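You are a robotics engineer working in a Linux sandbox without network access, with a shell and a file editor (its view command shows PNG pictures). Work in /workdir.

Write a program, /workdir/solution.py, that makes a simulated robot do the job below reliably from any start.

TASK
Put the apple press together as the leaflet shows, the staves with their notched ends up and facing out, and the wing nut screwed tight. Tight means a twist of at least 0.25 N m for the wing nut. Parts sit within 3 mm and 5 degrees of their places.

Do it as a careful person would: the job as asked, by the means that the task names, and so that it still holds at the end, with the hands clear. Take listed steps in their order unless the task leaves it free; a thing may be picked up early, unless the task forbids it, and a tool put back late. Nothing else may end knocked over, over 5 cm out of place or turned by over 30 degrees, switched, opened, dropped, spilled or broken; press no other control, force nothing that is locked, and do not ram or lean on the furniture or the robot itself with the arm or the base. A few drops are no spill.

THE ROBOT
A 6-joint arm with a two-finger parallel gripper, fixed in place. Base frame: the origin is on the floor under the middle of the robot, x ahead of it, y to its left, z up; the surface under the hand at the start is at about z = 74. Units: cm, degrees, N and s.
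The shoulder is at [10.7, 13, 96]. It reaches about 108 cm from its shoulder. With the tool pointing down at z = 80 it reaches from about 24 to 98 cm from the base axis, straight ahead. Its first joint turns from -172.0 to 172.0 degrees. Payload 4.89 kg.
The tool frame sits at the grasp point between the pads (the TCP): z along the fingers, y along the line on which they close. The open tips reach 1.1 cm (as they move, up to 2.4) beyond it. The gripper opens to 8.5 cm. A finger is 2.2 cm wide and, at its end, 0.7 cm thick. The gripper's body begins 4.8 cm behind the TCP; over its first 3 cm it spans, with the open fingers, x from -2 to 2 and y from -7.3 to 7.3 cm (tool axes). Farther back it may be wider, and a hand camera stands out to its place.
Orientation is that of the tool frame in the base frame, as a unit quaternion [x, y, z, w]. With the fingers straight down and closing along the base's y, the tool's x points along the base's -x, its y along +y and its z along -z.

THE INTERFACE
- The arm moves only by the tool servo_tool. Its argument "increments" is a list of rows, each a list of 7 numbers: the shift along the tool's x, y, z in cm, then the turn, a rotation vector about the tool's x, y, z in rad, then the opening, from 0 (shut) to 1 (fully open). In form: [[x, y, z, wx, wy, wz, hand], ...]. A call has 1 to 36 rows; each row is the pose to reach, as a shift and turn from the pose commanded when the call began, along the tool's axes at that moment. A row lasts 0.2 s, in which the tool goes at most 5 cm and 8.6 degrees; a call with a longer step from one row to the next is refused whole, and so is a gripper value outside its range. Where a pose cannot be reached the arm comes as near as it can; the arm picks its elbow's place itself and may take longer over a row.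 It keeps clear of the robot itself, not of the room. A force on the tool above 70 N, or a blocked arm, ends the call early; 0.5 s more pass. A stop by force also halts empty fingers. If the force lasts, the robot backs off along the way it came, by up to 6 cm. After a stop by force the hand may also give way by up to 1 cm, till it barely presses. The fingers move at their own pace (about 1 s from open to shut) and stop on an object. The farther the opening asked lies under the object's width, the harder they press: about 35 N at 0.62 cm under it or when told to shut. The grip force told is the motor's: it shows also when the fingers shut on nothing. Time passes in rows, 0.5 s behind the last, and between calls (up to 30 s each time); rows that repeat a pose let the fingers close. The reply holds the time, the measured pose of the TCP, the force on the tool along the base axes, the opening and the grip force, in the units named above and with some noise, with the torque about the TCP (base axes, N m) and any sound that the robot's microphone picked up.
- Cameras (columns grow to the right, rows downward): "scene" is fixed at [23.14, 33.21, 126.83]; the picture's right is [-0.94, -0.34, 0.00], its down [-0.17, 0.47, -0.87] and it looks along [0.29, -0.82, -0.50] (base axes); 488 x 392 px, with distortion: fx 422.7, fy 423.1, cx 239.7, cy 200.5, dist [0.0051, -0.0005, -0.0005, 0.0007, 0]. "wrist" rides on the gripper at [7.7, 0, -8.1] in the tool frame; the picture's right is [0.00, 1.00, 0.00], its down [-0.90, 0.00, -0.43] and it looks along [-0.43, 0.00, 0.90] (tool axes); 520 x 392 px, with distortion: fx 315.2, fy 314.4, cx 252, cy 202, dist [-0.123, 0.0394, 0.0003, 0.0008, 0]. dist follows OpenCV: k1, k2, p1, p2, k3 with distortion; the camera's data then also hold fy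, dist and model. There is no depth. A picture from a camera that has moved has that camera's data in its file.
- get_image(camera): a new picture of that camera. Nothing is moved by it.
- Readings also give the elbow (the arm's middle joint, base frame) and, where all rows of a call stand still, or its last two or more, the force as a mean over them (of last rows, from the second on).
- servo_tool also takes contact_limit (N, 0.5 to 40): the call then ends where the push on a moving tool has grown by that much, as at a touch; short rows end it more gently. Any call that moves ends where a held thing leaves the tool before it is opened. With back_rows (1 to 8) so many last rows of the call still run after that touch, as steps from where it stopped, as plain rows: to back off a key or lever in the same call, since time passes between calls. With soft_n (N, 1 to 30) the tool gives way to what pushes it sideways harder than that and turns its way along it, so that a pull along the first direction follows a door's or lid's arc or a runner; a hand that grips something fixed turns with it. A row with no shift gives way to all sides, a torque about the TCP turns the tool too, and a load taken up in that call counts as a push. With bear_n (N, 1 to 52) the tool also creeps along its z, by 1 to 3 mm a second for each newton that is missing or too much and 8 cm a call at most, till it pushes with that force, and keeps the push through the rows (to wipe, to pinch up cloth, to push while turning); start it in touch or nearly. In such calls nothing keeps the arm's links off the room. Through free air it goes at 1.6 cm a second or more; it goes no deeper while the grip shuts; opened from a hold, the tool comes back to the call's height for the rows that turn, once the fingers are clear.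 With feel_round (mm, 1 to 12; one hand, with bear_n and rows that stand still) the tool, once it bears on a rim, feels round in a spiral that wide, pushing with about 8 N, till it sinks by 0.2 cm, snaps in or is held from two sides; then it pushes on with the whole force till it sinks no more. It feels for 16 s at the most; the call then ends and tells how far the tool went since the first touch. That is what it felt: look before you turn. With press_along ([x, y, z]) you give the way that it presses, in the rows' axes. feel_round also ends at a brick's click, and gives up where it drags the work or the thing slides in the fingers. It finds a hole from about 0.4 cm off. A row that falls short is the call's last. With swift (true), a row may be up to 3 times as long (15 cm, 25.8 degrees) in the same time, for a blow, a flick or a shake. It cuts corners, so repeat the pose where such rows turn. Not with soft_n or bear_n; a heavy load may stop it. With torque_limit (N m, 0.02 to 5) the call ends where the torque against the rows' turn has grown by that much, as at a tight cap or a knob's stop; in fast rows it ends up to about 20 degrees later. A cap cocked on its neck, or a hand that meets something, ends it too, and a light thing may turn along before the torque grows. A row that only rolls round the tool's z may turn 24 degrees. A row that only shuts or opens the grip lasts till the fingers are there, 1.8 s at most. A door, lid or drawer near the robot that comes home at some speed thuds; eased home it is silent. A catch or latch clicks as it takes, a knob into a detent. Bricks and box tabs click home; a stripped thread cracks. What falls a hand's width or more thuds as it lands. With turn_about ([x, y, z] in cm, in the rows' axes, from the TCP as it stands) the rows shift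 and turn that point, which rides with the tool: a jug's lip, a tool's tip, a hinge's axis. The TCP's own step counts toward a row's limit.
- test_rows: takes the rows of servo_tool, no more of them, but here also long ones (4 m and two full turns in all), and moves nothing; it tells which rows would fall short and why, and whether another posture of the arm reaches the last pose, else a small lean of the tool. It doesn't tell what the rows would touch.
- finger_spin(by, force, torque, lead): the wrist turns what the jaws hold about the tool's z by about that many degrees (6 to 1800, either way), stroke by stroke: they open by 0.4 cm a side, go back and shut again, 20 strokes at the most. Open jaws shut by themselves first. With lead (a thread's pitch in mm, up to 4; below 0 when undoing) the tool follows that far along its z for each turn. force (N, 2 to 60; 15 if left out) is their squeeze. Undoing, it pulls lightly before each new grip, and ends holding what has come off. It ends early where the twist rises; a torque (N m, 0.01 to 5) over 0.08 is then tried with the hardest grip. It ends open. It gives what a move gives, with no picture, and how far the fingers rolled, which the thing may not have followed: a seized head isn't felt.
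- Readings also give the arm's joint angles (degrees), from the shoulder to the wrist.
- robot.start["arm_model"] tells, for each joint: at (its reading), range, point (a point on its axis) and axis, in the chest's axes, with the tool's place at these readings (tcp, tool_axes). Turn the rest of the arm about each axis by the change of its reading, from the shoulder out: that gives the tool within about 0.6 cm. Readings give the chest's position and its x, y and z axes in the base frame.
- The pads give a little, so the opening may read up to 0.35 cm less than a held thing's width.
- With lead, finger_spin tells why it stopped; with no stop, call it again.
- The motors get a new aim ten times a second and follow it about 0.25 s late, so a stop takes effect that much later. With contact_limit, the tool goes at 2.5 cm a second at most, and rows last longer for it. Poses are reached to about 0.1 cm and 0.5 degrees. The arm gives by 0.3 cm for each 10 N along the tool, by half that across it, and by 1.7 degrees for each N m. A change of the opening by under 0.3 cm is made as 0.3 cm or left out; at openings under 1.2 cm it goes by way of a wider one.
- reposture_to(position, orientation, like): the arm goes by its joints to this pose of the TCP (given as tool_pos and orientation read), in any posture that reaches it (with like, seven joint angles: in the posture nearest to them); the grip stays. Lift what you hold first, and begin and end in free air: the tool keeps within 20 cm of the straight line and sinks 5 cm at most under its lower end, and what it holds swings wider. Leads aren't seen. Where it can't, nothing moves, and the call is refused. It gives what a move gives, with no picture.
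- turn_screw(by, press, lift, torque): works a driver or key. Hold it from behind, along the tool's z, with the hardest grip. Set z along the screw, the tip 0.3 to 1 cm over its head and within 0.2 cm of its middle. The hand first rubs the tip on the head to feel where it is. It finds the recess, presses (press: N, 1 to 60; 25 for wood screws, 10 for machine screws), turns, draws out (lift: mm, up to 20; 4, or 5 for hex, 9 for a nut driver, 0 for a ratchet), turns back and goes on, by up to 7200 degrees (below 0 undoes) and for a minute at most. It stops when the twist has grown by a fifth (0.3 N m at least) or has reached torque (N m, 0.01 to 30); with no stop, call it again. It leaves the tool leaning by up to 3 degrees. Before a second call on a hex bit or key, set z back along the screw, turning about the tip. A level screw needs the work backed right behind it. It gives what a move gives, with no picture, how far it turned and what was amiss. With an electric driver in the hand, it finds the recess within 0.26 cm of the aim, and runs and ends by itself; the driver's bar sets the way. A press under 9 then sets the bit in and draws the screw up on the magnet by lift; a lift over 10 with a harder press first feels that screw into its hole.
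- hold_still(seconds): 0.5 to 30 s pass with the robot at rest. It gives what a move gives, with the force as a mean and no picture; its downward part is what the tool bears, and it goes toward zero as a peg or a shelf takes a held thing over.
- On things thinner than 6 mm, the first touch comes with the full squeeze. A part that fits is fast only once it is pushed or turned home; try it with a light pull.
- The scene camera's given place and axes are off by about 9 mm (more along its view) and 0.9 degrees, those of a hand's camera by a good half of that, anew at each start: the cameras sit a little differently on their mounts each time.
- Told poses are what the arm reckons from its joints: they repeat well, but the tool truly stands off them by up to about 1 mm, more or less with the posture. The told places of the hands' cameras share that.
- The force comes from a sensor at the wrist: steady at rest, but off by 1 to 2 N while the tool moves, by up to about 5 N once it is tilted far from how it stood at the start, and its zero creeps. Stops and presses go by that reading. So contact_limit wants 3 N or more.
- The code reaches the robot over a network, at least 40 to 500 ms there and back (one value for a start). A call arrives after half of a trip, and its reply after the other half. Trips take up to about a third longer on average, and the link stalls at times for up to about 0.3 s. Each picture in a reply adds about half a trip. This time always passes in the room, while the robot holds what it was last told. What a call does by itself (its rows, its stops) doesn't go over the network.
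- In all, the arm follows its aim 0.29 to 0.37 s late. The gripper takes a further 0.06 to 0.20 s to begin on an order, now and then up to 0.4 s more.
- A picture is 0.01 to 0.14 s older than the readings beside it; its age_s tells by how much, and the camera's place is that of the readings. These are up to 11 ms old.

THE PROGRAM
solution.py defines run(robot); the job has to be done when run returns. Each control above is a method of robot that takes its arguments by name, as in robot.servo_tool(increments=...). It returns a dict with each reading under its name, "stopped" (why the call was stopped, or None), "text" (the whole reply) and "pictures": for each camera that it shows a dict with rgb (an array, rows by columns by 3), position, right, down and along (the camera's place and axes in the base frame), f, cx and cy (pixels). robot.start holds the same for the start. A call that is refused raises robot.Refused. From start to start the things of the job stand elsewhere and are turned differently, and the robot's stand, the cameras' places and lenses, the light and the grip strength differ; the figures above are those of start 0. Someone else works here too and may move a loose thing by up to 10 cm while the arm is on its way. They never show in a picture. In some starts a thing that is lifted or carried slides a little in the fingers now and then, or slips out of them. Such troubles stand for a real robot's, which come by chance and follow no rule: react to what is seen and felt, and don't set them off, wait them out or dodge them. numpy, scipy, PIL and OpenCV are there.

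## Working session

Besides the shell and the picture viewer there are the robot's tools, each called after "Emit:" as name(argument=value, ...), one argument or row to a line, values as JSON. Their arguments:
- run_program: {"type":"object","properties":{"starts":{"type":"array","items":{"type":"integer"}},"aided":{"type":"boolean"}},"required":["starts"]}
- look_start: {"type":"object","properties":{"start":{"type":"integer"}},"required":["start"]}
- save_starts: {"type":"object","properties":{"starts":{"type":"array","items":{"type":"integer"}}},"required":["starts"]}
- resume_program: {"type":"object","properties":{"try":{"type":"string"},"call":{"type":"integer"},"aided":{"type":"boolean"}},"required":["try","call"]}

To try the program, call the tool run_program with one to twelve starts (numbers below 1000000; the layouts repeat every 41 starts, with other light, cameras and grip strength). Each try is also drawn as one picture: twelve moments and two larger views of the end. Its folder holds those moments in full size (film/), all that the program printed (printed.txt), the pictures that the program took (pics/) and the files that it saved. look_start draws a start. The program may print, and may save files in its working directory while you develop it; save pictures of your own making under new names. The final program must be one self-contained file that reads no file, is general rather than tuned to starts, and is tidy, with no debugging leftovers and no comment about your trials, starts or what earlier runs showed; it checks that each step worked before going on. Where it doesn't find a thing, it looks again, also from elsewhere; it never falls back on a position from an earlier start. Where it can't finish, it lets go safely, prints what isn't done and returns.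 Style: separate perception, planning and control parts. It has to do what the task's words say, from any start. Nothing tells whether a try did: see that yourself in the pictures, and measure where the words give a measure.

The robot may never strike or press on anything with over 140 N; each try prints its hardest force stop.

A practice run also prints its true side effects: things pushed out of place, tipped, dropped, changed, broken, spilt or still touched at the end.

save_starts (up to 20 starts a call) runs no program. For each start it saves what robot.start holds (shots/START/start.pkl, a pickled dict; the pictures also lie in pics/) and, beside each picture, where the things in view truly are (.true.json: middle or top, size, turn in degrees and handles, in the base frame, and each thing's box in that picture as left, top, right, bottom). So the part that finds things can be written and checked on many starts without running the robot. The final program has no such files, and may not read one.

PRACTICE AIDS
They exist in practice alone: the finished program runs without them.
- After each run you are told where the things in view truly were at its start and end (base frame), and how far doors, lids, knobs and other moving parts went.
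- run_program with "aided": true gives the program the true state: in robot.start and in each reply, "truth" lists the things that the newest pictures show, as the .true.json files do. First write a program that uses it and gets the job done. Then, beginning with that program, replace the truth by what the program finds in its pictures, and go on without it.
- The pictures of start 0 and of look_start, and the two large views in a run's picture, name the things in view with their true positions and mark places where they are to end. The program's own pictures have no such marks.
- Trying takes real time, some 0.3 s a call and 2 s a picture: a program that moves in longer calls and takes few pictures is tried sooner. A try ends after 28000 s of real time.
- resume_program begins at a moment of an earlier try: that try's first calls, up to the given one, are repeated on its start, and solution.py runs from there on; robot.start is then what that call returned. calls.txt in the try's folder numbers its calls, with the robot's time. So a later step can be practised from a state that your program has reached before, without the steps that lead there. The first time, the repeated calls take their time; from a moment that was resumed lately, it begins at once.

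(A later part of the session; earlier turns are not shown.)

```bash
cd /workdir; cat dev/src/e_plan.py
```

```text
# =============================================================================
# Planning: the arm's joints, room to move, grasps and routes
# =============================================================================

SHOULDER = np.array([6.0, 0.0, 96.0])
UPPER_ARM, FOREARM, WRIST_SIDE, WRIST_DROP, HAND_LENGTH = 42.5, 39.22, 13.39, 10.0, 24.2
JOINT_LOW = np.array([-113.0, -85.0, 5.0, -55.0, 12.0, -172.0])
JOINT_HIGH = np.array([150.0, 105.0, 158.0, 255.0, 165.0, 172.0])
FAR = 4.0
STAND_OFF = 9.0


def swing_axes(swing):
    zero = np.zeros_like(swing)
    return np.stack([np.cos(swing), np.sin(swing), zero], -1), np.stack([-np.sin(swing), np.cos(swing), zero], -1)


def arm_at(joints):
    """For rows of six joint angles: the tool's poses, and the elbow and the three wrist joints."""
    swing, lift, bend, pitch, yaw, roll = np.radians(joints).T[..., None]
    out, side = swing_axes(swing[:, 0])
    elbow = SHOULDER + UPPER_ARM * (np.sin(lift) * out + np.cos(lift) * UP)
    first = elbow + FOREARM * (np.sin(lift + bend) * out + np.cos(lift + bend) * UP)
    slope = lift + bend - pitch
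    ahead = np.cos(slope) * out - np.sin(slope) * UP
    second = first + WRIST_SIDE * side
    third = second + WRIST_DROP * ahead
    z = np.cos(yaw) * side - np.sin(yaw) * (np.cos(slope) * UP + np.sin(slope) * out)
    x = -np.cos(roll) * ahead - np.sin(roll) * np.cross(z, ahead)
    poses = np.tile(np.eye(4), (len(joints), 1, 1))
    poses[:, :3] = np.stack([x, np.cross(z, x), z, third + HAND_LENGTH * z], -1)
    return poses, (elbow, first, second, third)


def joints_for(poses):
    """The joint angles, elbow up, for each of the tool's poses; NaN where it is out of reach."""
    x, z = poses[:, :3, 0], poses[:, :3, 2]
    third = poses[:, :3, 3] - HAND_LENGTH * z - SHOULDER
    with np.errstate(invalid="ignore", divide="ignore"):
        swing = np.arctan2(third[:, 1], third[:, 0]) - np.arcsin(WRIST_SIDE / np.hypot(third[:, 0], third[:, 1]))
        out, side = swing_axes(swing)
        ahead = unit(np.cross(z, side))
        first = third - WRIST_DROP * ahead
        along, up = (first * out).sum(1), first[:, 2]
        bend = np.arccos((along ** 2 + up ** 2 - UPPER_ARM ** 2 - FOREARM ** 2) / (2 * UPPER_ARM * FOREARM))
        lift = np.arctan2(along, up) - np.arctan2(FOREARM * np.sin(bend), UPPER_ARM + FOREARM * np.cos(bend))
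        slope = np.arctan2(-ahead[:, 2], (ahead * out).sum(1))
        roll = np.arctan2(-(x * np.cross(z, ahead)).sum(1), -(x * ahead).sum(1))
        joints = np.degrees(np.c_[swing, lift, bend, lift + bend - slope, np.arccos((z * side).sum(1)), roll])
        joints[~((joints > JOINT_LOW) & (joints < JOINT_HIGH)).all(1)] = np.nan
    return joints


def strain(joints):
    """How near each posture is to the ends of the joints' ranges."""
    room = np.minimum(joints - JOINT_LOW, JOINT_HIGH - joints)
    return (np.clip(1 - room / [12, 10, 30, 30, 35, 12], 0, 1) ** 2).sum(1)


def arm_balls(joints):
    """Balls that cover the arm behind the gripper, and how far they and the hand keep from the robot itself."""
    poses, (elbow, first, second, third) = arm_at(joints)
    side, z = (second - first) / WRIST_SIDE, poses[:, :3, 2]

    def chain(a, b, count):
        return a[:, None] + (b - a)[:, None] * np.linspace(0, 1, count)[:, None]

    upper = chain(SHOULDER + 13.8 * side, elbow + 13.8 * side, 8)
    fore = chain(elbow, first, 9)
    wrist = np.concatenate([chain(first - 2 * side, second, 4), chain(second, third, 3)], 1)
    hand = chain(third - 2 * z, third + 9 * z, 4)
    balls = np.concatenate([upper, fore, wrist, hand], 1)
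    radii = np.r_[np.full(8, 6.5), np.full(9, 5.0), np.full(7, 5.0), np.full(4, 4.8)]
    corners = np.array([(8.2, 0, -10.3), (0, 5, -7), (0, -5, -7), (0, 0, 0), (-3.5, 0, -10.5), (0, 0, -12)])
    outer = np.concatenate([corners @ poses[:, :3, :3].swapaxes(1, 2) + poses[:, None, :3, 3], hand], 1)
    column = np.broadcast_to(SHOULDER + np.outer(np.arange(-40, 8, 6), UP), (len(joints), 8, 3))
    inner = np.concatenate([upper, fore, column], 1)
    apart = np.linalg.norm(outer[:, :, None] - inner[:, None], axis=-1)
    apart -= np.r_[np.full(6, 3.0), np.full(4, 4.5)][:, None] + np.r_[np.full(8, 7.0), np.full(9, 5.0), np.full(8, 11.0)]
    return balls, radii, apart.min((1, 2))


class Cloud:
    """Points on the skin of some solids, in bunches, for quick tests of distance."""

    def __init__(self, solids, spacing=1.0):
        points = np.concatenate([solid.skin(spacing) for solid in solids])
        bunches = [points[np.unique(np.round(points / 0.35), axis=0, return_index=True)[1]]]
        while len(bunches[0]) > 40:
            ordered = [bunch[np.argsort(bunch[:, np.ptp(bunch, axis=0).argmax()])] for bunch in bunches]
            bunches = [half for bunch in ordered for half in np.array_split(bunch, 2)]
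        self.points = np.array([np.resize(bunch, (len(bunches[0]), 3)) for bunch in bunches])
        self.centres = (self.points.min(1) + self.points.max(1)) / 2
        self.radii = np.linalg.norm(self.points - self.centres[:, None], axis=2).max(1)

    def distance(self, poses, things):
        """For each pose of the cloud, its distance to the nearest of the things, up to FAR."""
        least = np.full(len(poses), FAR)
        for thing in things:
            local = (inverse(thing.pose) @ poses)[:, :3].swapaxes(1, 2)
            rough = thing.shape.distance(self.centres @ local[:, :3] + local[:, 3:])
            pose, bunch = np.nonzero(rough - self.radii < np.minimum(least, (rough + self.radii).min(1) + 1e-6)[:, None])
            fine = thing.shape.distance(self.points[bunch] @ local[pose, :3] + local[pose, 3:])
            np.minimum.at(least, pose, fine.min(1))
        return least


@functools.lru_cache(None)
def hand_cloud(opening):
    return Cloud(make_hand(opening).bulk)


@functools.lru_cache(None)
def shape_cloud(shape):
    return Cloud(shape.bulk)


TABLE_TOP = Thing(Shape("table", "table", [box((-300, 300), (-300, 300), (-50, 0))]), flat(0, 0))


def clearances(poses, opening, things, own=()):
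    """For each pose of the tool: its joints, the room between robot and things, and that to the table and own.

    The room is below zero where the pose is out of reach.
    """
    joints = joints_for(poses)
    room, under = np.full((2, len(poses)), -1.0)
    live = np.nonzero(~np.isnan(joints[:, 0]))[0]
    cloud = hand_cloud(round(min(opening, WIDEST), 1))
    under[live] = cloud.distance(poses[live], [TABLE_TOP, *own])
    live = live[under[live] > -0.5]
    if len(live):
        balls, radii, least = arm_balls(joints[live])
        least = np.where(least > 0, FAR, -1)
        for thing in [TABLE_TOP, *things]:
            least = np.minimum(least, (thing.shape.distance(carry(inverse(thing.pose), balls)) - radii).min(1))
        room[live] = np.minimum(least, cloud.distance(poses[live], things))
    return joints, room, under


Grasp = namedtuple("Grasp", "pose width cost berth", defaults=[2.4])


def pinches(lowest, closing, down, width, tilts, cost=0.0, best=0.0):
    """Grasps that close along an axis, leaning about it from down, with the pads reaching as far as lowest."""
    closing, down = np.array(closing, float), np.array(down, float)
    across = np.cross(closing, down)
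    grasps = []
    for tilt, sign in itertools.product(tilts, (1, -1)):
        s, c = np.sin(np.radians(tilt)), np.cos(np.radians(tilt))
        z, y = c * down - s * across, sign * closing
        tip = lowest - 1.1 * abs(s) * down - 1.2 * s * across
        pose = frame(np.c_[np.cross(y, z), y, z], tip - tip_reach(width) * z)
        grasps.append(Grasp(pose, width, cost + (abs(abs(tilt) - best) / 30) ** 2))
    return grasps


def camera_low(grasps):
    """The grasps in which the camera is on the lower side of the hand, and sees what hangs under it."""
    return [grasp for grasp in grasps if grasp.pose[2, 0] < 0]


def both_ways(*tilts):
    return sorted({sign * tilt for tilt in tilts for sign in (1, -1)})


def spins(step_degrees):
    return np.array([turn("z", angle) for angle in np.arange(0, 360, step_degrees)])


class Handling:
    """How a part may be held.

    grasps are for putting it on the press, others only for setting it down elsewhere, upright or else
    in one of the tilts; turns leave it looking the same; it comes down on its place from the height entry.
    In cramped places each grasp may also be made with the fingers less far apart.
    """

    def __init__(self, grasps, others, turns, entry, tilts=()):
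        cramped = [grasp._replace(cost=grasp.cost + 2, berth=0.9) for grasp in grasps + others]
        self.grasps, self.turns, self.entry, self.tilts = grasps + others + cramped, turns, entry, tilts
        self.final = np.arange(len(self.grasps)) < len(grasps)


def either_side(lowest, closing, down, width, tilts, cost=0.0, best=0.0):
    """Pinches of a part that lies on one side or the other; lowest is given as a point and a depth."""
    point, depth = lowest
    return [grasp for way in (down, -down) for grasp in pinches(point + depth * way, closing, way, width, tilts, cost, best)]


X, Y, Z = np.eye(3)
HANDLING = {
    STAVE: Handling(
        camera_low(pinches((STAVE_HEAD, 0, 8.9), X, -Z, 1.05, both_ways(8, 16, 24, 32, 40), best=24)),
        pinches((STAVE_HEAD, 0, 8.9), X, -Z, 1.05, both_ways(0, 52, 64, 76), 0.3)
        + pinches((0, 0, 7.8), Y, -Z, 3.8, both_ways(0, 12, 24, 36, 48, 60, 72, 84), 0.3)
        + either_side((7.0 * Z, 0.48), Y, X, 3.8, both_ways(0, 20, 35, 45, 55), 0.3, 45)
        + [grasp for z in (1.3, 3.0, 5.0, 9.3) for grasp in either_side((z * Z, 0.48), Y, X, 3.8, both_ways(0, 22, 45), 1.0, 22)]
        + [grasp for z in (2.0, 5.5) for grasp in either_side((z * Z, 0.6), X, Y, 1.4, both_ways(0, 25, 50), 1.0)]
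        + pinches((0, 0, 2.0), X, Z, 1.4, both_ways(0, 25, 50), 1.0)
        + pinches((0, 0, 1.7), Y, Z, 3.8, both_ways(0, 20, 40, 60, 75), 2.0)
        + pinches((STAVE_HEAD, 0, 9.4), Y, -Z, 3.8, both_ways(0, 20, 40, 60, 72), 2.0),
        spins(360), RING_TOP - FLOOR, [turn("y", 90), turn("y", -90), turn("x", 90), turn("x", -90)]),
    STRAINER: Handling(
        pinches((0, 0, 0.6), X, -Z, 2.4, (32, 38, 44, 50, 56), best=38),
        pinches((0, 0, 0.6), X, -Z, 2.4, (0, 15, 64)) + pinches((0, 2.8, 0.19), Z, -Y, 0.38, (0,), 2.0),
        spins(15), SPINDLE_TOP - FLOOR, [turn("x", 45)]),
    HOOP: Handling(
        pinches((8.3, 0, 0.2), Y, -Z, 1.35, (0, -12, -24, -36, -48), best=12), [], spins(180), 2.5),
    FOLLOWER: Handling(
        pinches((0, 0, 7.0), X, -Z, 2.95, (20, 28, 36, 44, 52), best=24),
        pinches((0, 0, 6.0), X, -Z, 2.95, (0, 20, 40, 55, 65, 72, 80, 88, 100, 113, 130)), spins(15), 14.5,
        [FOLLOWER_ON_SIDE]),
    BLOCK: Handling(
        pinches((0, 0, 0.5), Y, -Z, 4.2, both_ways(0, 12, 24, 36, 48)),
        pinches((0, 0.5, 1.17), Z, -Y, 2.35, both_ways(0, 20), 2.0), spins(180), 5.3, [turn("x", 48), turn("x", 132)]),
    COLLAR: Handling(
        pinches((0, 0, 0.15), X, -Z, 3.7, (0, 12, 24, 36)), pinches((0, 0, 0.15), X, -Z, 3.7, (48, 56)), spins(15), 2.9),
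    NUT: Handling(
        pinches((0, 0, 1.0), X, -Z, NUT_SPAN, (0,)),
        either_side((2.06 * Z, 1.03), X, Y, NUT_SPAN, both_ways(0, 30, 38, 45, 52), best=45)
        + either_side((1.55 * Z, 1.03), X, Y, NUT_SPAN, both_ways(38, 45, 52), 2.0, 45)
        + either_side((1.0 * Z, 0.55), Z, Y, 2.0, (0,), 2.0)
        + pinches((0, 0, 2.9), X, Z, NUT_SPAN, both_ways(0, 20), 2.0) + pinches((0, 0, 1.8), Y, Z, 2.3, (0,), 2.0),
        spins(180), SPINDLE_TOP - THREAD_START, [turn("x", 90), turn("x", -90), turn("x", 180)]),
}


def jaws_round(grasp, taking):
    """The opening with which the hand comes to a part or leaves it."""
    return min(grasp.width + (grasp.berth if taking else min(grasp.berth, 1.2)), WIDEST)


def grasp_costs(shape, pose, things, shunned, taking, rise, usable):
    """For each usable grasp and each turn of a part at this pose, the cost of taking or leaving it there.

    Poses of the tool like those shunned cost more.
    """
    handling = HANDLING[shape]
    costs = np.full((len(handling.grasps), len(handling.turns)), np.inf)
    backs = np.array([shift(z=-back) for back in (0, 2, 4.5, STAND_OFF)])
    rises = np.array([shift(z=height) for height in np.linspace(0, rise, int(rise / 2.5) + 2)[1:]])
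    for width, berth in {(grasp.width, grasp.berth) for grasp in handling.grasps}:
        chosen = [k for k, grasp in enumerate(handling.grasps) if (grasp.width, grasp.berth) == (width, berth) and usable[k]]
        if not chosen:
            continue
        tools = (pose @ handling.turns @ np.array([handling.grasps[k].pose for k in chosen])[:, None]).reshape(-1, 4, 4)
        opening = jaws_round(handling.grasps[chosen[0]], taking)
        stages = [(np.eye(4), back, opening, [Thing(shape, pose)]) for back in backs]
        stages += [(up, np.eye(4), width, []) for up in rises]
        live, worst = np.arange(len(tools)), np.zeros(len(tools))
        for up, back, jaws, own in stages:
            joints, room, under = clearances(up @ tools[live] @ back, jaws, things, own)
            if own and not back[2, 3]:
                first = np.full((len(tools), 6), np.nan)
                first[live] = joints
            cost = 2 * strain(joints) + 4 * np.clip(1 - room / 2, 0, 1) ** 2 + 6 * (room < 0.25)
            worst[live] = np.maximum(worst[live], cost)
            live = live[(room > 0.25 * (berth > 1)) & (under > 0.08) & (np.abs(joints - first[live]).max(1) < 90)]
        found = np.full(len(tools), np.inf)
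        found[live] = worst[live]
        for other in shunned:
            found += 4 * ((np.linalg.norm((tools - other)[:, :3, 3], axis=1) < 2.5) & ((tools * other)[:, :3, :3].sum((1, 2)) > 2.85))
        costs[chosen] = found.reshape(len(chosen), -1)
    return costs + np.array([grasp.cost / 2 for grasp in handling.grasps])[:, None]


def straight(start, goal, spacing=2.0):
    distance, angle = gap(start, goal)
    count = int(np.ceil(max(distance / spacing, angle / (1.9 * spacing), 1e-9)))
    return np.array([between(start, goal, (k + 1) / count) for k in range(count)])


def sweep(start, goal):
    """The tool's poses while the joints go evenly from one posture to another."""
    a, b = joints_for(np.array([start, goal]))
    if np.abs(a - b).max() < 1e-6:
        return goal[None]
    poses = arm_at(np.linspace(a, b, 400))[0]
    moved = np.linalg.norm(np.diff(poses[:, :3, 3], axis=0), axis=1)
    turned = np.degrees(np.linalg.norm(np.diff(poses[:, :3, :3], axis=0), axis=(1, 2)) / np.sqrt(2))
    way = np.cumsum(np.maximum(moved / 1.7, turned / 3.2))
    picked = np.searchsorted(way, np.linspace(0, way[-1], int(way[-1]) + 2)[1:-1])
    return np.concatenate([poses[picked + 1], goal[None]])


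def aloft(pose, height):
    """The pose raised to a height, and drawn in or out as far as it takes to be in easy reach."""
    if pose[2, 3] >= height:
        return pose
    out = unit((pose[:3, 3] - SHOULDER) * [1, 1, 0])
    pulls = np.array([0, -1, 1, -2, 2, -4, 4, -6, 6, -9, 9, -12, 12, -16, -20])
    poses = np.array([shift(*(pull * out + (height - pose[2, 3]) * UP)) @ pose for pull in pulls])
    joints = joints_for(poses)
    cost = np.nan_to_num(np.abs(pulls) + 3 * strain(joints), nan=np.inf)
    return poses[cost.argmin()] if np.isfinite(cost.min()) else None


def passable(path, opening, things, held, margin):
    """Whether robot and load keep the margin along a path; straight above its ends less will do."""
    joints, room, under = clearances(path, opening, things)
    if np.isnan(joints).any() or np.abs(np.diff(joints, axis=0)).max() > 30:
        return False
    rooms = [room, under]
    if held:
        rooms.append(shape_cloud(held.shape).distance(path @ held.pose, [TABLE_TOP, *things]))
    steps = np.diff(path, axis=0)
    way = np.r_[0, np.cumsum(np.linalg.norm(steps[:, :2, 3], axis=1) + 3 * np.linalg.norm(steps[:, :3, :3], axis=(1, 2)))]
    for room in rooms:
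        ends = np.minimum(min(room[0], 1) - 0.3 + 0.2 * way, min(room[-1], 1) - 0.3 + 0.2 * (way[-1] - way))
        if (room < np.minimum(margin, ends)).any():
            return False
    return True


def routes(start, goal, opening, things, held=None):
    """Yields free paths between two poses: the low and direct ones first."""
    def vias():
        for height in (0, 92, 97, 102, 107, 112, 118):
            yield aloft(start, height), aloft(goal, height)
        for rise, height in itertools.product((5, 10), (102, 110, 118)):
            ends = [raised(pose, np.clip(height - pose[2, 3], 0, rise)) for pose in (start, goal)]
            yield ends[0], aloft(start, height), aloft(goal, height), ends[1]
        joints = joints_for(np.array([start, goal]))
        for height, lift, bend in itertools.product((0, 100, 108, 116), (-5, -25), (85, 105)):
            tucked = [arm_at(np.array([[q[0], lift, bend, lift + bend + 10, 90, q[5]]]))[0][0] for q in joints]
            yield aloft(start, height), *tucked, aloft(goal, height)

    for margin in (3.0, 1.5):
        for via in vias():
            if any(pose is None for pose in via) or np.isnan(joints_for(np.array(via))).any():
                continue
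            legs = [straight(start, via[0]), *map(sweep, via, via[1:]), straight(via[-1], goal)]
            if passable(np.concatenate([start[None], *legs]), opening, things, held, margin):
                yield np.concatenate([leg[(len(leg) - 1) % 2::2] for leg in legs])


def view_of(point, distance, heading, dip):
    """The tool's pose at which the camera looks at a point, toward a heading and so far below level."""
    return shift(*point) @ turn("z", heading + 90) @ turn("x", 90 + dip) @ shift(z=-distance) @ inverse(CAMERA_MOUNT)


def bearing(point):
    return np.degrees(np.arctan2(point[1] - SHOULDER[1], point[0] - SHOULDER[0]))


def survey_views(middle):
    """Views from high above anything on the table, on arcs about the robot either side of a bearing."""
    arcs = [(33, 124, 72, side) for side in (-22, 9, 40)]
    arcs += [(radius, 122, 66, side) for radius, side in ((56, 38), (68, 24), (56, 10), (68, -4), (56, -18), (68, -30))]
    views = []
    for radius, height, dip, side in arcs:
        heading = max(middle + side, -90)
        views.append(view_of(carry(flat(*SHOULDER[:2], heading, 0), (radius, 0, height)), 0, heading, dip))
    return views


def views_near(point, distance, heading, dip):
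    """Views of a point that are in easy reach, those most like the one asked for first."""
    options = list(itertools.product((0, 6, 12, 20), (0, -25, 25, -50, 50, -80, 80, 180), (0, -12, 12, -24)))
    poses = np.array([view_of(point, distance + far, heading + side, dip + up) for far, side, up in options])
    cost = np.abs(options) @ [0.08, 0.02, 0.05] + 3 * strain(joints_for(poses))
    return poses[np.argsort(cost)[:np.isfinite(cost).sum()]]


Move = namedtuple("Move", "grasp hold target entry final cost")
EASY = 6.0


def turned(move, spin):
    """The same move of the hand for a part that is turned by the inverse of a spin about its own axis."""
    return move._replace(hold=spin @ move.hold, target=move.target @ inverse(spin))


def levelling(part):
    """The turn about its axis that levels the wings of a nut on its side, which rests at any small roll."""
    if part.shape is not NUT or abs(part.pose[2, 2]) > 0.5:
        return np.eye(4)
    return turn("z", wrap(np.degrees(np.arctan2(-part.pose[2, 0], part.pose[2, 1])), 180))


def cut_off(part, things):
    """Whether the things leave no easy way to take a part."""
    every = np.ones(len(HANDLING[part.shape].grasps), bool)
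    return grasp_costs(part.shape, part.pose @ levelling(part), things, (), True, 2.5, every).min() > EASY


def spots_for(shape, things, table, near):
    """Yields places with free table round them; first those in easy reach and not far from a point."""
    points = grid(np.arange(-20, 90, 3.0), np.arange(-90, 90, 3.0), [TABLE + 1]).reshape(-1, 3)
    points = points[table.distance(points) < -shape.radius - 3]
    room = np.minimum(room_at(points, things), room_at(points + 8 * UP, things))
    cost = (np.abs(np.linalg.norm((points - SHOULDER)[:, :2], axis=1) - 60) / 10) ** 2
    cost += np.clip(16 - room, 0, None) ** 2 / 15 + np.linalg.norm(points - near, axis=1) / 30
    cost[(room < shape.radius + 2) | (np.vectorize(bearing, signature="(3)->()")(points) < -95)] = np.inf
    while np.isfinite(cost.min(initial=np.inf)):
        spot = points[cost.argmin()]
        cost[np.linalg.norm(points - spot, axis=1) < 9] = np.inf
        yield spot


def overhead(shape, place):
    """How far above its place a part hangs clear of the press."""
    return max(HANDLING[shape].entry, TABLE + FLOOR + STAVE_HEIGHT - place[2, 3]) + 1.5


class Planner:
    """Plans the moves of parts of one shape toward their places."""

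    def __init__(self, shape, places, things, table, shunned):
        self.shape, self.places, self.things, self.table, self.shunned = shape, places, things, table, shunned
        self.handling = HANDLING[shape]
        self.every = np.ones(len(self.handling.grasps), bool)

    def costs(self, pose, part, taking, rise, usable):
        others = [thing for thing in self.things if thing is not part]
        return grasp_costs(self.shape, pose, others, self.shunned, taking, rise, usable)

    def mounting(self, part):
        return [self.costs(place, part, False, overhead(self.shape, place), self.handling.final) for place in self.places]

    def cheapest(self, taking, targets, leaving, onward, final):
        """The move with the least cost of taking, leaving and going on from there."""
        total = taking.min(1) + np.min(leaving, 2) + np.reshape(onward, (-1, 1))
        target, k = np.unravel_index(total.argmin(), total.shape)
        start, end = self.handling.turns[taking[k].argmin()], self.handling.turns[leaving[target][k].argmin()]
        grasp, entry = self.handling.grasps[k], self.handling.entry if final else 0.5
        return Move(grasp, start @ grasp.pose, targets[target] @ end @ inverse(start), entry, final, total.min())

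    def direct(self, part):
        """The best way to take a part straight to one of the places."""
        taking = self.costs(part.pose, part, True, 2.5, self.handling.final)
        return self.cheapest(taking, self.places, self.mounting(part), 0, True)

    def stops(self, spots, tilts, part, usable, finishing):
        """Poses of rest on some spots, the cost of each grasp there, and that of going on from each."""
        span = 360 if tilts else 360 / len(self.handling.turns)
        poses = [flat(*spot[:2], heading, 0) @ resting(self.shape, tilt)
                 for spot in spots for heading in np.arange(0, span, 20) for tilt in tilts or [np.eye(4)]]
        there = [self.costs(pose, part, True, 2.5, usable) for pose in poses]
        return poses, there, np.minimum((np.min(there, 2) + finishing).min(1), 3 * EASY) + EASY / 2

    def detour(self, taking, part=None):
        """The best way, if there is one, to a free spot on the table from which the part can be taken anew.

        The part is stood upright, or failing that laid down so that it can be stood up or mounted next.
        """
        others = [thing for thing in self.things if thing is not part]
        spots = list(itertools.islice(spots_for(self.shape, others, self.table, self.places[0][:3, 3]), 12))
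        if not spots or np.isinf(taking.min()):
            return []
        mounting, moves = np.min(self.mounting(part), (0, 2)), []
        usable = np.isfinite(taking.min(1)) | self.handling.final
        for first in range(0, len(spots), 3):
            moves.append(self.cheapest(taking, *self.stops(spots[first:first + 3], (), part, usable, mounting), False))
            if moves[-1].cost < 3 * EASY:
                break
        if self.handling.tilts and all(np.isinf(move.cost) for move in moves):
            _, there, onward = self.stops(spots[:1], (), part, self.every, mounting)
            finishing = np.minimum(mounting, (np.min(there, 2) + onward[:, None]).min(0))
            lying = self.stops(spots[:2], self.handling.tilts, part, self.every, finishing)
            moves.append(self.cheapest(taking, *lying, False))
        return sorted([move for move in moves if np.isfinite(move.cost)], key=lambda move: move.cost)[:1]

    def fetch(self, parts):
        """The part that is best taken next, and its move."""
        options = [(part, self.direct(part)) for part in parts]
        for part, move in sorted(options, key=lambda option: option[1].cost):
            if min(option[1].cost for option in options) > EASY + (len(options) > len(parts)) * 2 * EASY:
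                options += [(part, move) for move in self.shift_aside(part)]
        return min(options, key=lambda option: option[1].cost)

    def shift_aside(self, part):
        """The move, if there is one, that takes a part to a free spot."""
        roll = levelling(part)
        moves = self.detour(self.costs(part.pose @ roll, part, True, 2.5, self.every), part)
        return [turned(move, roll) for move in moves]

    def set_aside(self, move):
        """The move, if there is one, that puts the part in the hand down on the table."""
        taking = np.array([[0 if grasp is move.grasp else np.inf] for grasp in self.handling.grasps])
        return [other._replace(hold=move.hold, target=other.target @ other.hold @ inverse(move.hold))
                for other in self.detour(taking)]


def like_turn(shape, pose, other):
    """The turn that leaves a shape looking the same and brings its pose nearest to another."""
    turns = HANDLING[shape].turns
    turns = spins(1) if len(turns) > 2 else turns
    return turns[(pose @ turns * other)[:, :3, :3].sum((1, 2)).argmax()]


def adapted(move, part, planned):
    """The move for a part whose pose is now better known, with the hand as near as may be to the planned pose."""
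    return turned(move, like_turn(part.shape, part.pose, planned @ inverse(move.hold)))
```

```bash
cd /workdir; cat dev/src/f_arm.py; sed -n 1,260p dev/src/g_job.py
```

```text
# =============================================================================
# Control: moving the arm and working the gripper
# =============================================================================


class Setback(Exception):
    """A step did not come off and may be tried again; where is the point about which to look first."""

    def __init__(self, reason, where=None):
        super().__init__(reason)
        self.where = where


class Arm:
    """The robot's arm.

    All rows count from the pose last commanded, which is not told; aim is the estimate of it.
    After a touch it is known only roughly, and each move through free air then improves it.
    """

    def __init__(self, robot):
        self.robot, self.reading, self.eye = robot, robot.start, Eye()
        self.aim, self.jaws, self.samples, self.load = self.pose, WIDEST, 1, None

    @property
    def pose(self):
        return frame(Rotation.from_quat(self.reading["orientation"]).as_matrix(), self.reading["tool_pos"])

    @property
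    def opening(self):
        return self.reading["opening"]

    def rows(self, poses):
        """The poses as rows of the servo; turns run on smoothly past half a circle."""
        rows, last = [], np.zeros(3)
        for pose in poses:
            twist = to_twist(inverse(self.aim) @ pose)
            other_way = twist[3:] * (1 - 2 * np.pi / max(np.linalg.norm(twist[3:]), 1e-9))
            last = min(twist[3:], other_way, key=lambda turning: np.linalg.norm(turning - last))
            rows.append([*map(float, twist[:3]), *map(float, last), self.jaws / WIDEST])
        return rows

    def follow(self, poses, **options):
        """Goes through the poses; returns why it was stopped, if it was."""
        for first in range(0, len(poses), 20):
            batch = poses[first:first + 20]
            try:
                self.reading = self.robot.servo_tool(increments=self.rows(batch), **options)
            except self.robot.Refused as refusal:
                raise Setback(f"a move was refused: {refusal}") from refusal
            stopped, self.aim = self.reading["stopped"], batch[-1]
            if stopped or "bear_n" in options or "soft_n" in options:
                self.aim, self.samples = self.pose, 0
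            self.mind_load()
            if stopped:
                return stopped
        return None

    def mind_load(self):
        if self.load and self.opening < 0.4 * self.load.width:
            load, self.load = self.load, None
            raise Setback(f"the {load.shape.name} slipped out of the fingers", carry(self.pose, load.middle))

    def fly(self, poses):
        """Goes through the poses in free air."""
        stopped = self.follow(poses)
        if stopped or gap(self.pose, poses[-1])[0] > 1.5:
            self.aim, self.samples = self.pose, 0
            self.rest()
            raise Setback(stopped or "the arm fell short of its way", self.pose[:3, 3])
        self.samples = min(self.samples + 1, 6)
        self.aim = between(self.aim, self.pose, 1 / self.samples)

    def can_follow(self, poses):
        picked = np.unique(np.linspace(0, len(poses) - 1, 30).astype(int))
        try:
            return "would fall short" not in self.robot.test_rows(increments=self.rows(poses[picked]))
        except self.robot.Refused:
            return False

    def glide(self, pose, spacing=2.0):
        self.fly(straight(self.aim, pose, spacing))

    def feel_toward(self, pose, spacing, limit, **options):
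        """Moves toward a pose until the push has grown by the limit; returns whether it was stopped."""
        return bool(self.follow(straight(self.aim, pose, spacing), contact_limit=limit, **options))

    def line_up(self, pose, point):
        """Goes to a pose, with a point that rides on the tool exactly over its place."""
        self.glide(pose, 0.5)
        for _ in range(3):
            error = carry(self.pose, point) - carry(pose, point)
            if np.hypot(*error[:2]) < 0.04:
                break
            self.aim = shift(*error) @ pose
            self.follow([pose])

    def roll(self, degrees, **options):
        """Turns about the tool's own axis."""
        angles = np.linspace(0, degrees, int(abs(degrees) / 20) + 2)[1:]
        return self.follow([self.aim @ turn("z", angle) for angle in angles], **options)

    def set_jaws(self, opening):
        self.jaws = float(np.clip(opening, 0, WIDEST))
        return self.follow([self.aim] * 2)

    def rest(self):
        self.reading = self.robot.hold_still(seconds=1.0)
        self.mind_load()

    def picture(self):
        Picture.time = self.reading["t"]  #D
        return Picture(self.robot.get_image(camera="wrist")["pictures"]["wrist"], self.eye, self.opening, self.load)
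# =============================================================================
# The job
# =============================================================================

STEPS = [STRAINER, *[STAVE] * 8, HOOP, FOLLOWER, BLOCK, COLLAR, NUT]
SEATS = {STRAINER: FLOOR, HOOP: FLOOR + STAVE_SHOULDER, FOLLOWER: 5.4, BLOCK: 14.6, COLLAR: 17.0, NUT: THREAD_START}
NUT_SEAT = 18.2
TIGHT = 0.42
TRIES = 12
LOOK = np.zeros((1, 3))
PROBES = np.r_[LOOK, LOOK, circle(0.18, count=4)[[1, 3, 0, 2]], LOOK, circle(0.33, count=8)[[2, 6, 1, 5, 3, 7, 0, 4]]]
SIDES = ((-65, 62), (65, 62), (160, 75), (0, 45))


class Bench:
    """What stands where on the table, and the looking that keeps this true."""

    def __init__(self, arm):
        self.arm, self.base, self.table = arm, None, None
        self.mounted, self.loose, self.scenery, self.clutter = [], [], [], []

    def things(self, without=None):
        return [thing for thing in [self.base, *self.mounted, *self.loose, *self.scenery] if thing and thing is not without]

    def obstacles(self, without=None):
        return self.things(without) + self.clutter

    def missing(self):
        """The shape of each part that is not accounted for."""
        known = [thing.shape for thing in [*self.mounted, *self.loose, self.arm.load] if thing]
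        return [shape for k, shape in enumerate(STEPS) if STEPS[:k].count(shape) >= known.count(shape)]

    def places(self, shape):
        """The poses on the press that a part of this shape can be put to."""
        if shape is NUT:
            return raised(self.base.pose, SEATS[NUT]) @ spins(30)[:6]
        if shape is not STAVE:
            return [raised(self.base.pose, SEATS[shape]) @ turn("z", 90)]
        pockets = self.base.pose @ spins(45) @ shift(STAVE_MIDDLE, 0, FLOOR)
        pockets = np.array([pose for pose in pockets if all(gap(pose, part.pose)[0] > 1 for part in self.mounted)])
        room = np.min([shape_cloud(STAVE).distance(raised(pockets, height), self.loose) for height in (0, 8)], 0)
        return pockets[room > 0.3] if (room > 0.3).any() else pockets

    def built_up(self, shape):
        """The fixed things, with the press as it will stand by the time the last part of a shape is taken."""
        last = len(STEPS) - 1 - STEPS[::-1].index(shape)
        later = [Thing(kind, place) for kind in set(STEPS[len(self.mounted):last]) for place in self.places(kind)]
        return [self.base, *self.mounted, *later, *self.scenery, *self.clutter]

    def travel(self, goal, opening=None):
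        """Takes the hand to a pose by a free route; returns whether there was one."""
        arm = self.arm
        opening = None if arm.load else opening
        for path in itertools.islice(routes(arm.aim, goal, max(arm.opening, opening or 0), self.obstacles(), arm.load), 4):
            log("NOTE path refused", arm.robot.test_rows(increments=arm.rows(path[np.unique(np.linspace(0, len(path) - 1, 30).astype(int))]))["text"][:300]) if arm.load and not arm.can_follow(path) else 0  #D
            if arm.can_follow(path):
                arm.jaws = opening or arm.jaws
                arm.fly(path)
                return True
        return False

    def look_at(self, point, distance, side, dip):
        for view in views_near(point, distance, bearing(point) + side, dip)[:8]:
            if self.travel(view, WIDEST):
                return [self.arm.picture()]
        return []

    def look_round(self, point, distance, sides=SIDES):
        point = np.r_[point[:2], TABLE + 3]
        return [picture for side, dip in sides for picture in self.look_at(point, distance, side, dip)]

    def survey(self, middle):
        """Looks over the whole table about a bearing, and finds all things; returns whether the base is among them."""
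        arm, pictures = self.arm, []
        arm.glide(aloft(arm.aim, 114), 4)
        for side in (0, 45, -45):
            pictures += [arm.picture() for view in survey_views(middle + side) if self.travel(view, WIDEST)]
            arm.eye.balance([picture.raw for picture in pictures])
            if self.meet_base(pictures):
                break
        else:
            return False
        volume = Volume(pictures, *AREA)
        self.scenery += find(HOLDER, volume, pictures, self.things())
        for shape in LOOKS:
            if shape in STEPS:
                self.loose += find(shape, volume, pictures, self.things(), STEPS.count(shape))
        self.table = table_in(pictures)
        self.search(self.base.middle)
        self.clutter = [Thing(Clutter(pictures, self.things(), self.table), np.eye(4))]
        return True

    def meet_base(self, pictures):
        """Finds the base, adds close pictures of it, and by them finds how the camera sits on the hand."""
        volume = Volume(pictures, *AREA, cell=1.0)
        for pose in volume.candidates(BASE, resting(BASE), ALL_WAYS, 2):
            self.base, self.arm.eye.mount = Thing(BASE, pose), CAMERA_MOUNT
            fit(self.base, in_view(self.base, pictures), reaches=(14, 10, 6, 4, 3), calibrate=True)
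            self.scenery = find(LEAFLET, volume, pictures, [self.base], least=0.2)
            centre = carry(self.base.pose, 5 * UP)
            close = [picture for side, dip in ((-95, 70), (0, 50), (95, 70)) for picture in self.look_at(centre, 33, side, dip)]
            pictures[:0] = close
            fit(self.base, in_view(self.base, pictures), reaches=(12, 8, 5, 3), calibrate=True)
            self.base = best_fit(BASE, self.base.pose @ spins(45), close, reaches=(3, 2))[0]
            share = fit(self.base, in_view(self.base, pictures), reaches=(3, 2, 2), calibrate=True)
            log("base %.2f" % share)  #D
            if share > 0.5:
                return True
        return False

    def follow_base(self):
        """Finds the base again; what is mounted goes with it."""
        pictures, base = self.look_round(self.base.pose[:3, 3], 40), self.base
        volume = Volume(pictures, base.middle[:2] - 30, base.middle[:2] + 30)
        starts = [base.pose]
        for pose in volume.candidates(BASE, resting(BASE), ALL_WAYS, 1):
            starts += list(best_fit(BASE, [pose], pictures, reaches=(10, 6, 3))[0].pose @ spins(45))
        seen = best_fit(BASE, starts, pictures, self.scenery, (6, 3, 2))[0]
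        for _ in range(2):
            change = seen.pose @ inverse(base.pose)
            for thing in [base, *self.mounted]:
                thing.pose = change @ thing.pose
            fit(seen, pictures or [self.arm.picture()], reaches=(3, 2), others=self.things(base))
        log("  base again", base.pose[:2, 3], heading_of(base.pose))  #D
        return pictures

    def take_stock(self, point, pictures):
        """Strikes off the parts that the pictures don't show where they were, and looks in them for all that are missing."""
        near = [part for part in self.loose if np.linalg.norm((part.middle - point)[:2]) < 28]
        gone = [part for part in near if belied(part, pictures, self.things(part), 0.45)]
        self.loose = [part for part in self.loose if part not in gone]
        for shape in self.missing() if pictures else ():
            keep("hunt", shape, pictures, self.things(), point)  #D
            part = Hunt(shape, pictures, self.things(), point, self.clutter).result(self.places(shape))
            if part and part.askew:
                closer = self.look_round(part.middle, 28 + max(part.middle[2] - TABLE - 3, 0))
                keep("hunt", shape, closer + pictures, self.things(), part.middle)  #D
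                part = Hunt(shape, closer + pictures, self.things(), part.middle, self.clutter).result([part.pose])
                part = None if not closer or part and belied(part, closer, self.things(), 0.4) else part
            if part and self.table.distance(part.middle) < 0:
                log("  found", shape.name, true_near(part))  #D
                (self.mounted if self.in_place(part) else self.loose).append(part)

    def in_place(self, part):
        """Whether a part whose turn it is sits in a place on the press."""
        if part.shape is NUT or part.shape is not STEPS[len(self.mounted)]:
            return False
        gaps = [gap(place @ like_turn(part.shape, place, part.pose), part.pose) for place in self.places(part.shape)]
        return any(distance < 0.25 and angle < 3 for distance, angle in gaps)

    def review(self, point):
        """Brings the knowledge of things about a point up to date."""
        if np.linalg.norm((point - self.base.middle)[:2]) < 18:
            self.take_stock(point, self.follow_base())
        else:
            self.take_stock(point, self.look_round(point, 42))

    def search(self, point, shapes=STEPS):
        """Looks about a point in ever wider rings, for as long as a part of these shapes is missing."""
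        for spot in point + np.r_[np.zeros((1, 3)), circle(28, count=6), circle(56, count=12)]:
            if set(self.missing()) & set(shapes) and self.table.distance(spot) < 0:
                self.take_stock(spot, self.look_round(spot, 48, ((-40, 55), (40, 55), (-130, 72), (120, 72))))

    def confirm(self, part, pictures):
        """Whether the last picture shows the part about where it was; all of them then refine its pose."""
        look, others, shape = LOOKS[part.shape], self.things(part), part.shape
        if part.askew:
            seen = best_fit(shape, [part.pose], part.askew + pictures, others, (3, 2), part.play)[0]
            share = 1 - belied(seen, pictures[-1:], others, 0.35)
        else:
            seen, share = best_fit(shape, [spun(part.pose, shape, degrees) for degrees in look.spins], pictures[-1:], others, look.reaches)
            if len(pictures) > 1 and np.linalg.norm(seen.middle - part.middle) < 0.5:
                seen = best_fit(shape, [part.pose, seen.pose], pictures, others, (3, 2))[0]
        log("  confirm %.2f" % share, off(part.pose, seen.pose))  #D
        if share > 0.42:
            part.pose = seen.pose
        else:  #D
            overlay("%04d_lost" % self.arm.reading["t"], pictures[-1], [seen], others=others)  #D
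        return share > 0.42

    def sight_base(self, picture):
        """The change of pose that takes the base to where the picture shows it."""
        seen, others = Thing(BASE, self.base.pose), self.things(self.base)
        share = fit(seen, [picture], [0.15, 0.15, 0.003, 0.0005, 0.0005, 0.02], others=others)
        log("  base %.2f" % share, off(self.base.pose, seen.pose)[[0, 1, 5]])  #D
        overlay("%04d_base" % picture.time, picture, [seen], others=others)  #D
        if gap(seen.pose, self.base.pose)[0] > 0.4 or belied(seen, [picture], others, 0.25):
            raise Setback("the base is not where it was", self.base.middle)
        return seen.pose @ inverse(self.base.pose)


class Job:
    """The steps of the leaflet, each tried again until it is seen and felt to have worked."""

    def __init__(self, robot):
        self.robot, self.arm = robot, Arm(robot)
        self.bench = Bench(self.arm)
        self.move, self.shunned, self.doubts = None, [], []

    def planner(self, shape):
        return Planner(shape, self.bench.places(shape), self.bench.obstacles(), self.bench.table, self.shunned)

    def options(self, parts, foresight):
        """Yields the moves that could come next, the most urgent first.

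        With foresight, parts that the growing press would cut off are fetched nearer.  Then comes the best
        move for one of the parts whose turn it is, and last the moves that clear their neighbours away.
        """
        for part in self.bench.loose if foresight else ():
            if cut_off(part, self.bench.built_up(part.shape)):
                log("NOTE cut off", part.shape.name)  #D
                yield from ((part, move) for move in self.planner(part.shape).shift_aside(part))
        part, move = self.planner(parts[0].shape).fetch(parts)
        if np.isfinite(move.cost):
            yield part, move
        for part, other in itertools.product(parts, self.bench.loose):
            if other not in parts and shape_cloud(part.shape).distance(part.pose[None], [other])[0] < FAR:
                yield from ((other, move) for move in self.planner(other.shape).shift_aside(other))

    def choose(self, shape, foresight):
        """The next part to take, and a move for it that has a free route."""
        bench = self.bench
        parts = [part for part in bench.loose if part.shape is shape]
        for _ in range(6 if parts else 0):
            part, move = next(self.options(parts, foresight), (None, None))
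            if not part:
                break
            log(part.shape.name, part.middle, "cost %.1f" % move.cost, move.final, "lean %.0f" % (180 - lean_of(part.pose @ move.hold)))  #D
            start = raised(part.pose, 2.5) @ move.hold
            goal = raised(move.target, self.height_over(part.shape, move)) @ move.hold
            if next(routes(start, goal, move.grasp.width, bench.obstacles(part), Thing(part.shape, inverse(move.hold))), None) is not None:
                return part, move
            self.shunned += [part.pose @ move.hold, move.target @ move.hold]
        raise Setback(f"found no way to move the {shape.name}", parts[0].middle if parts else bench.base.middle)

    @staticmethod
    def height_over(shape, move):
        return overhead(shape, move.target) if move.final else 2.0

    def approach(self, part, move):
        """Brings the open hand round a part, looking twice on the way; returns the move as it is then."""
        arm, planned, pictures = self.arm, part.pose @ move.hold, []
        for back in (4.0, 0.0):
            pictures.append(arm.picture())
            if not self.bench.confirm(part, pictures):
                self.bench.loose.remove(part)
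                raise Setback(f"the {part.shape.name} is not where it was", part.middle)
            move = adapted(move, part, planned)
            goal = part.pose @ move.hold
            if gap(planned, goal)[0] > 1.0 or gap(planned, goal)[1] > 10:
                raise Setback(f"the {part.shape.name} stands otherwise than was thought")
            if arm.feel_toward(goal @ shift(z=-back), 0.5, 6) and gap(arm.pose, goal)[0] > 0.35:
                raise Setback(f"the hand met something on its way to the {part.shape.name}", part.middle)
        return move

    def take(self, part, move):
        """Grips a part and lifts it."""
        arm, planned, jaws = self.arm, part.pose @ move.hold, jaws_round(move.grasp, True)
        clear = planned @ shift(z=-STAND_OFF)
        if not self.bench.travel(clear, jaws):
```

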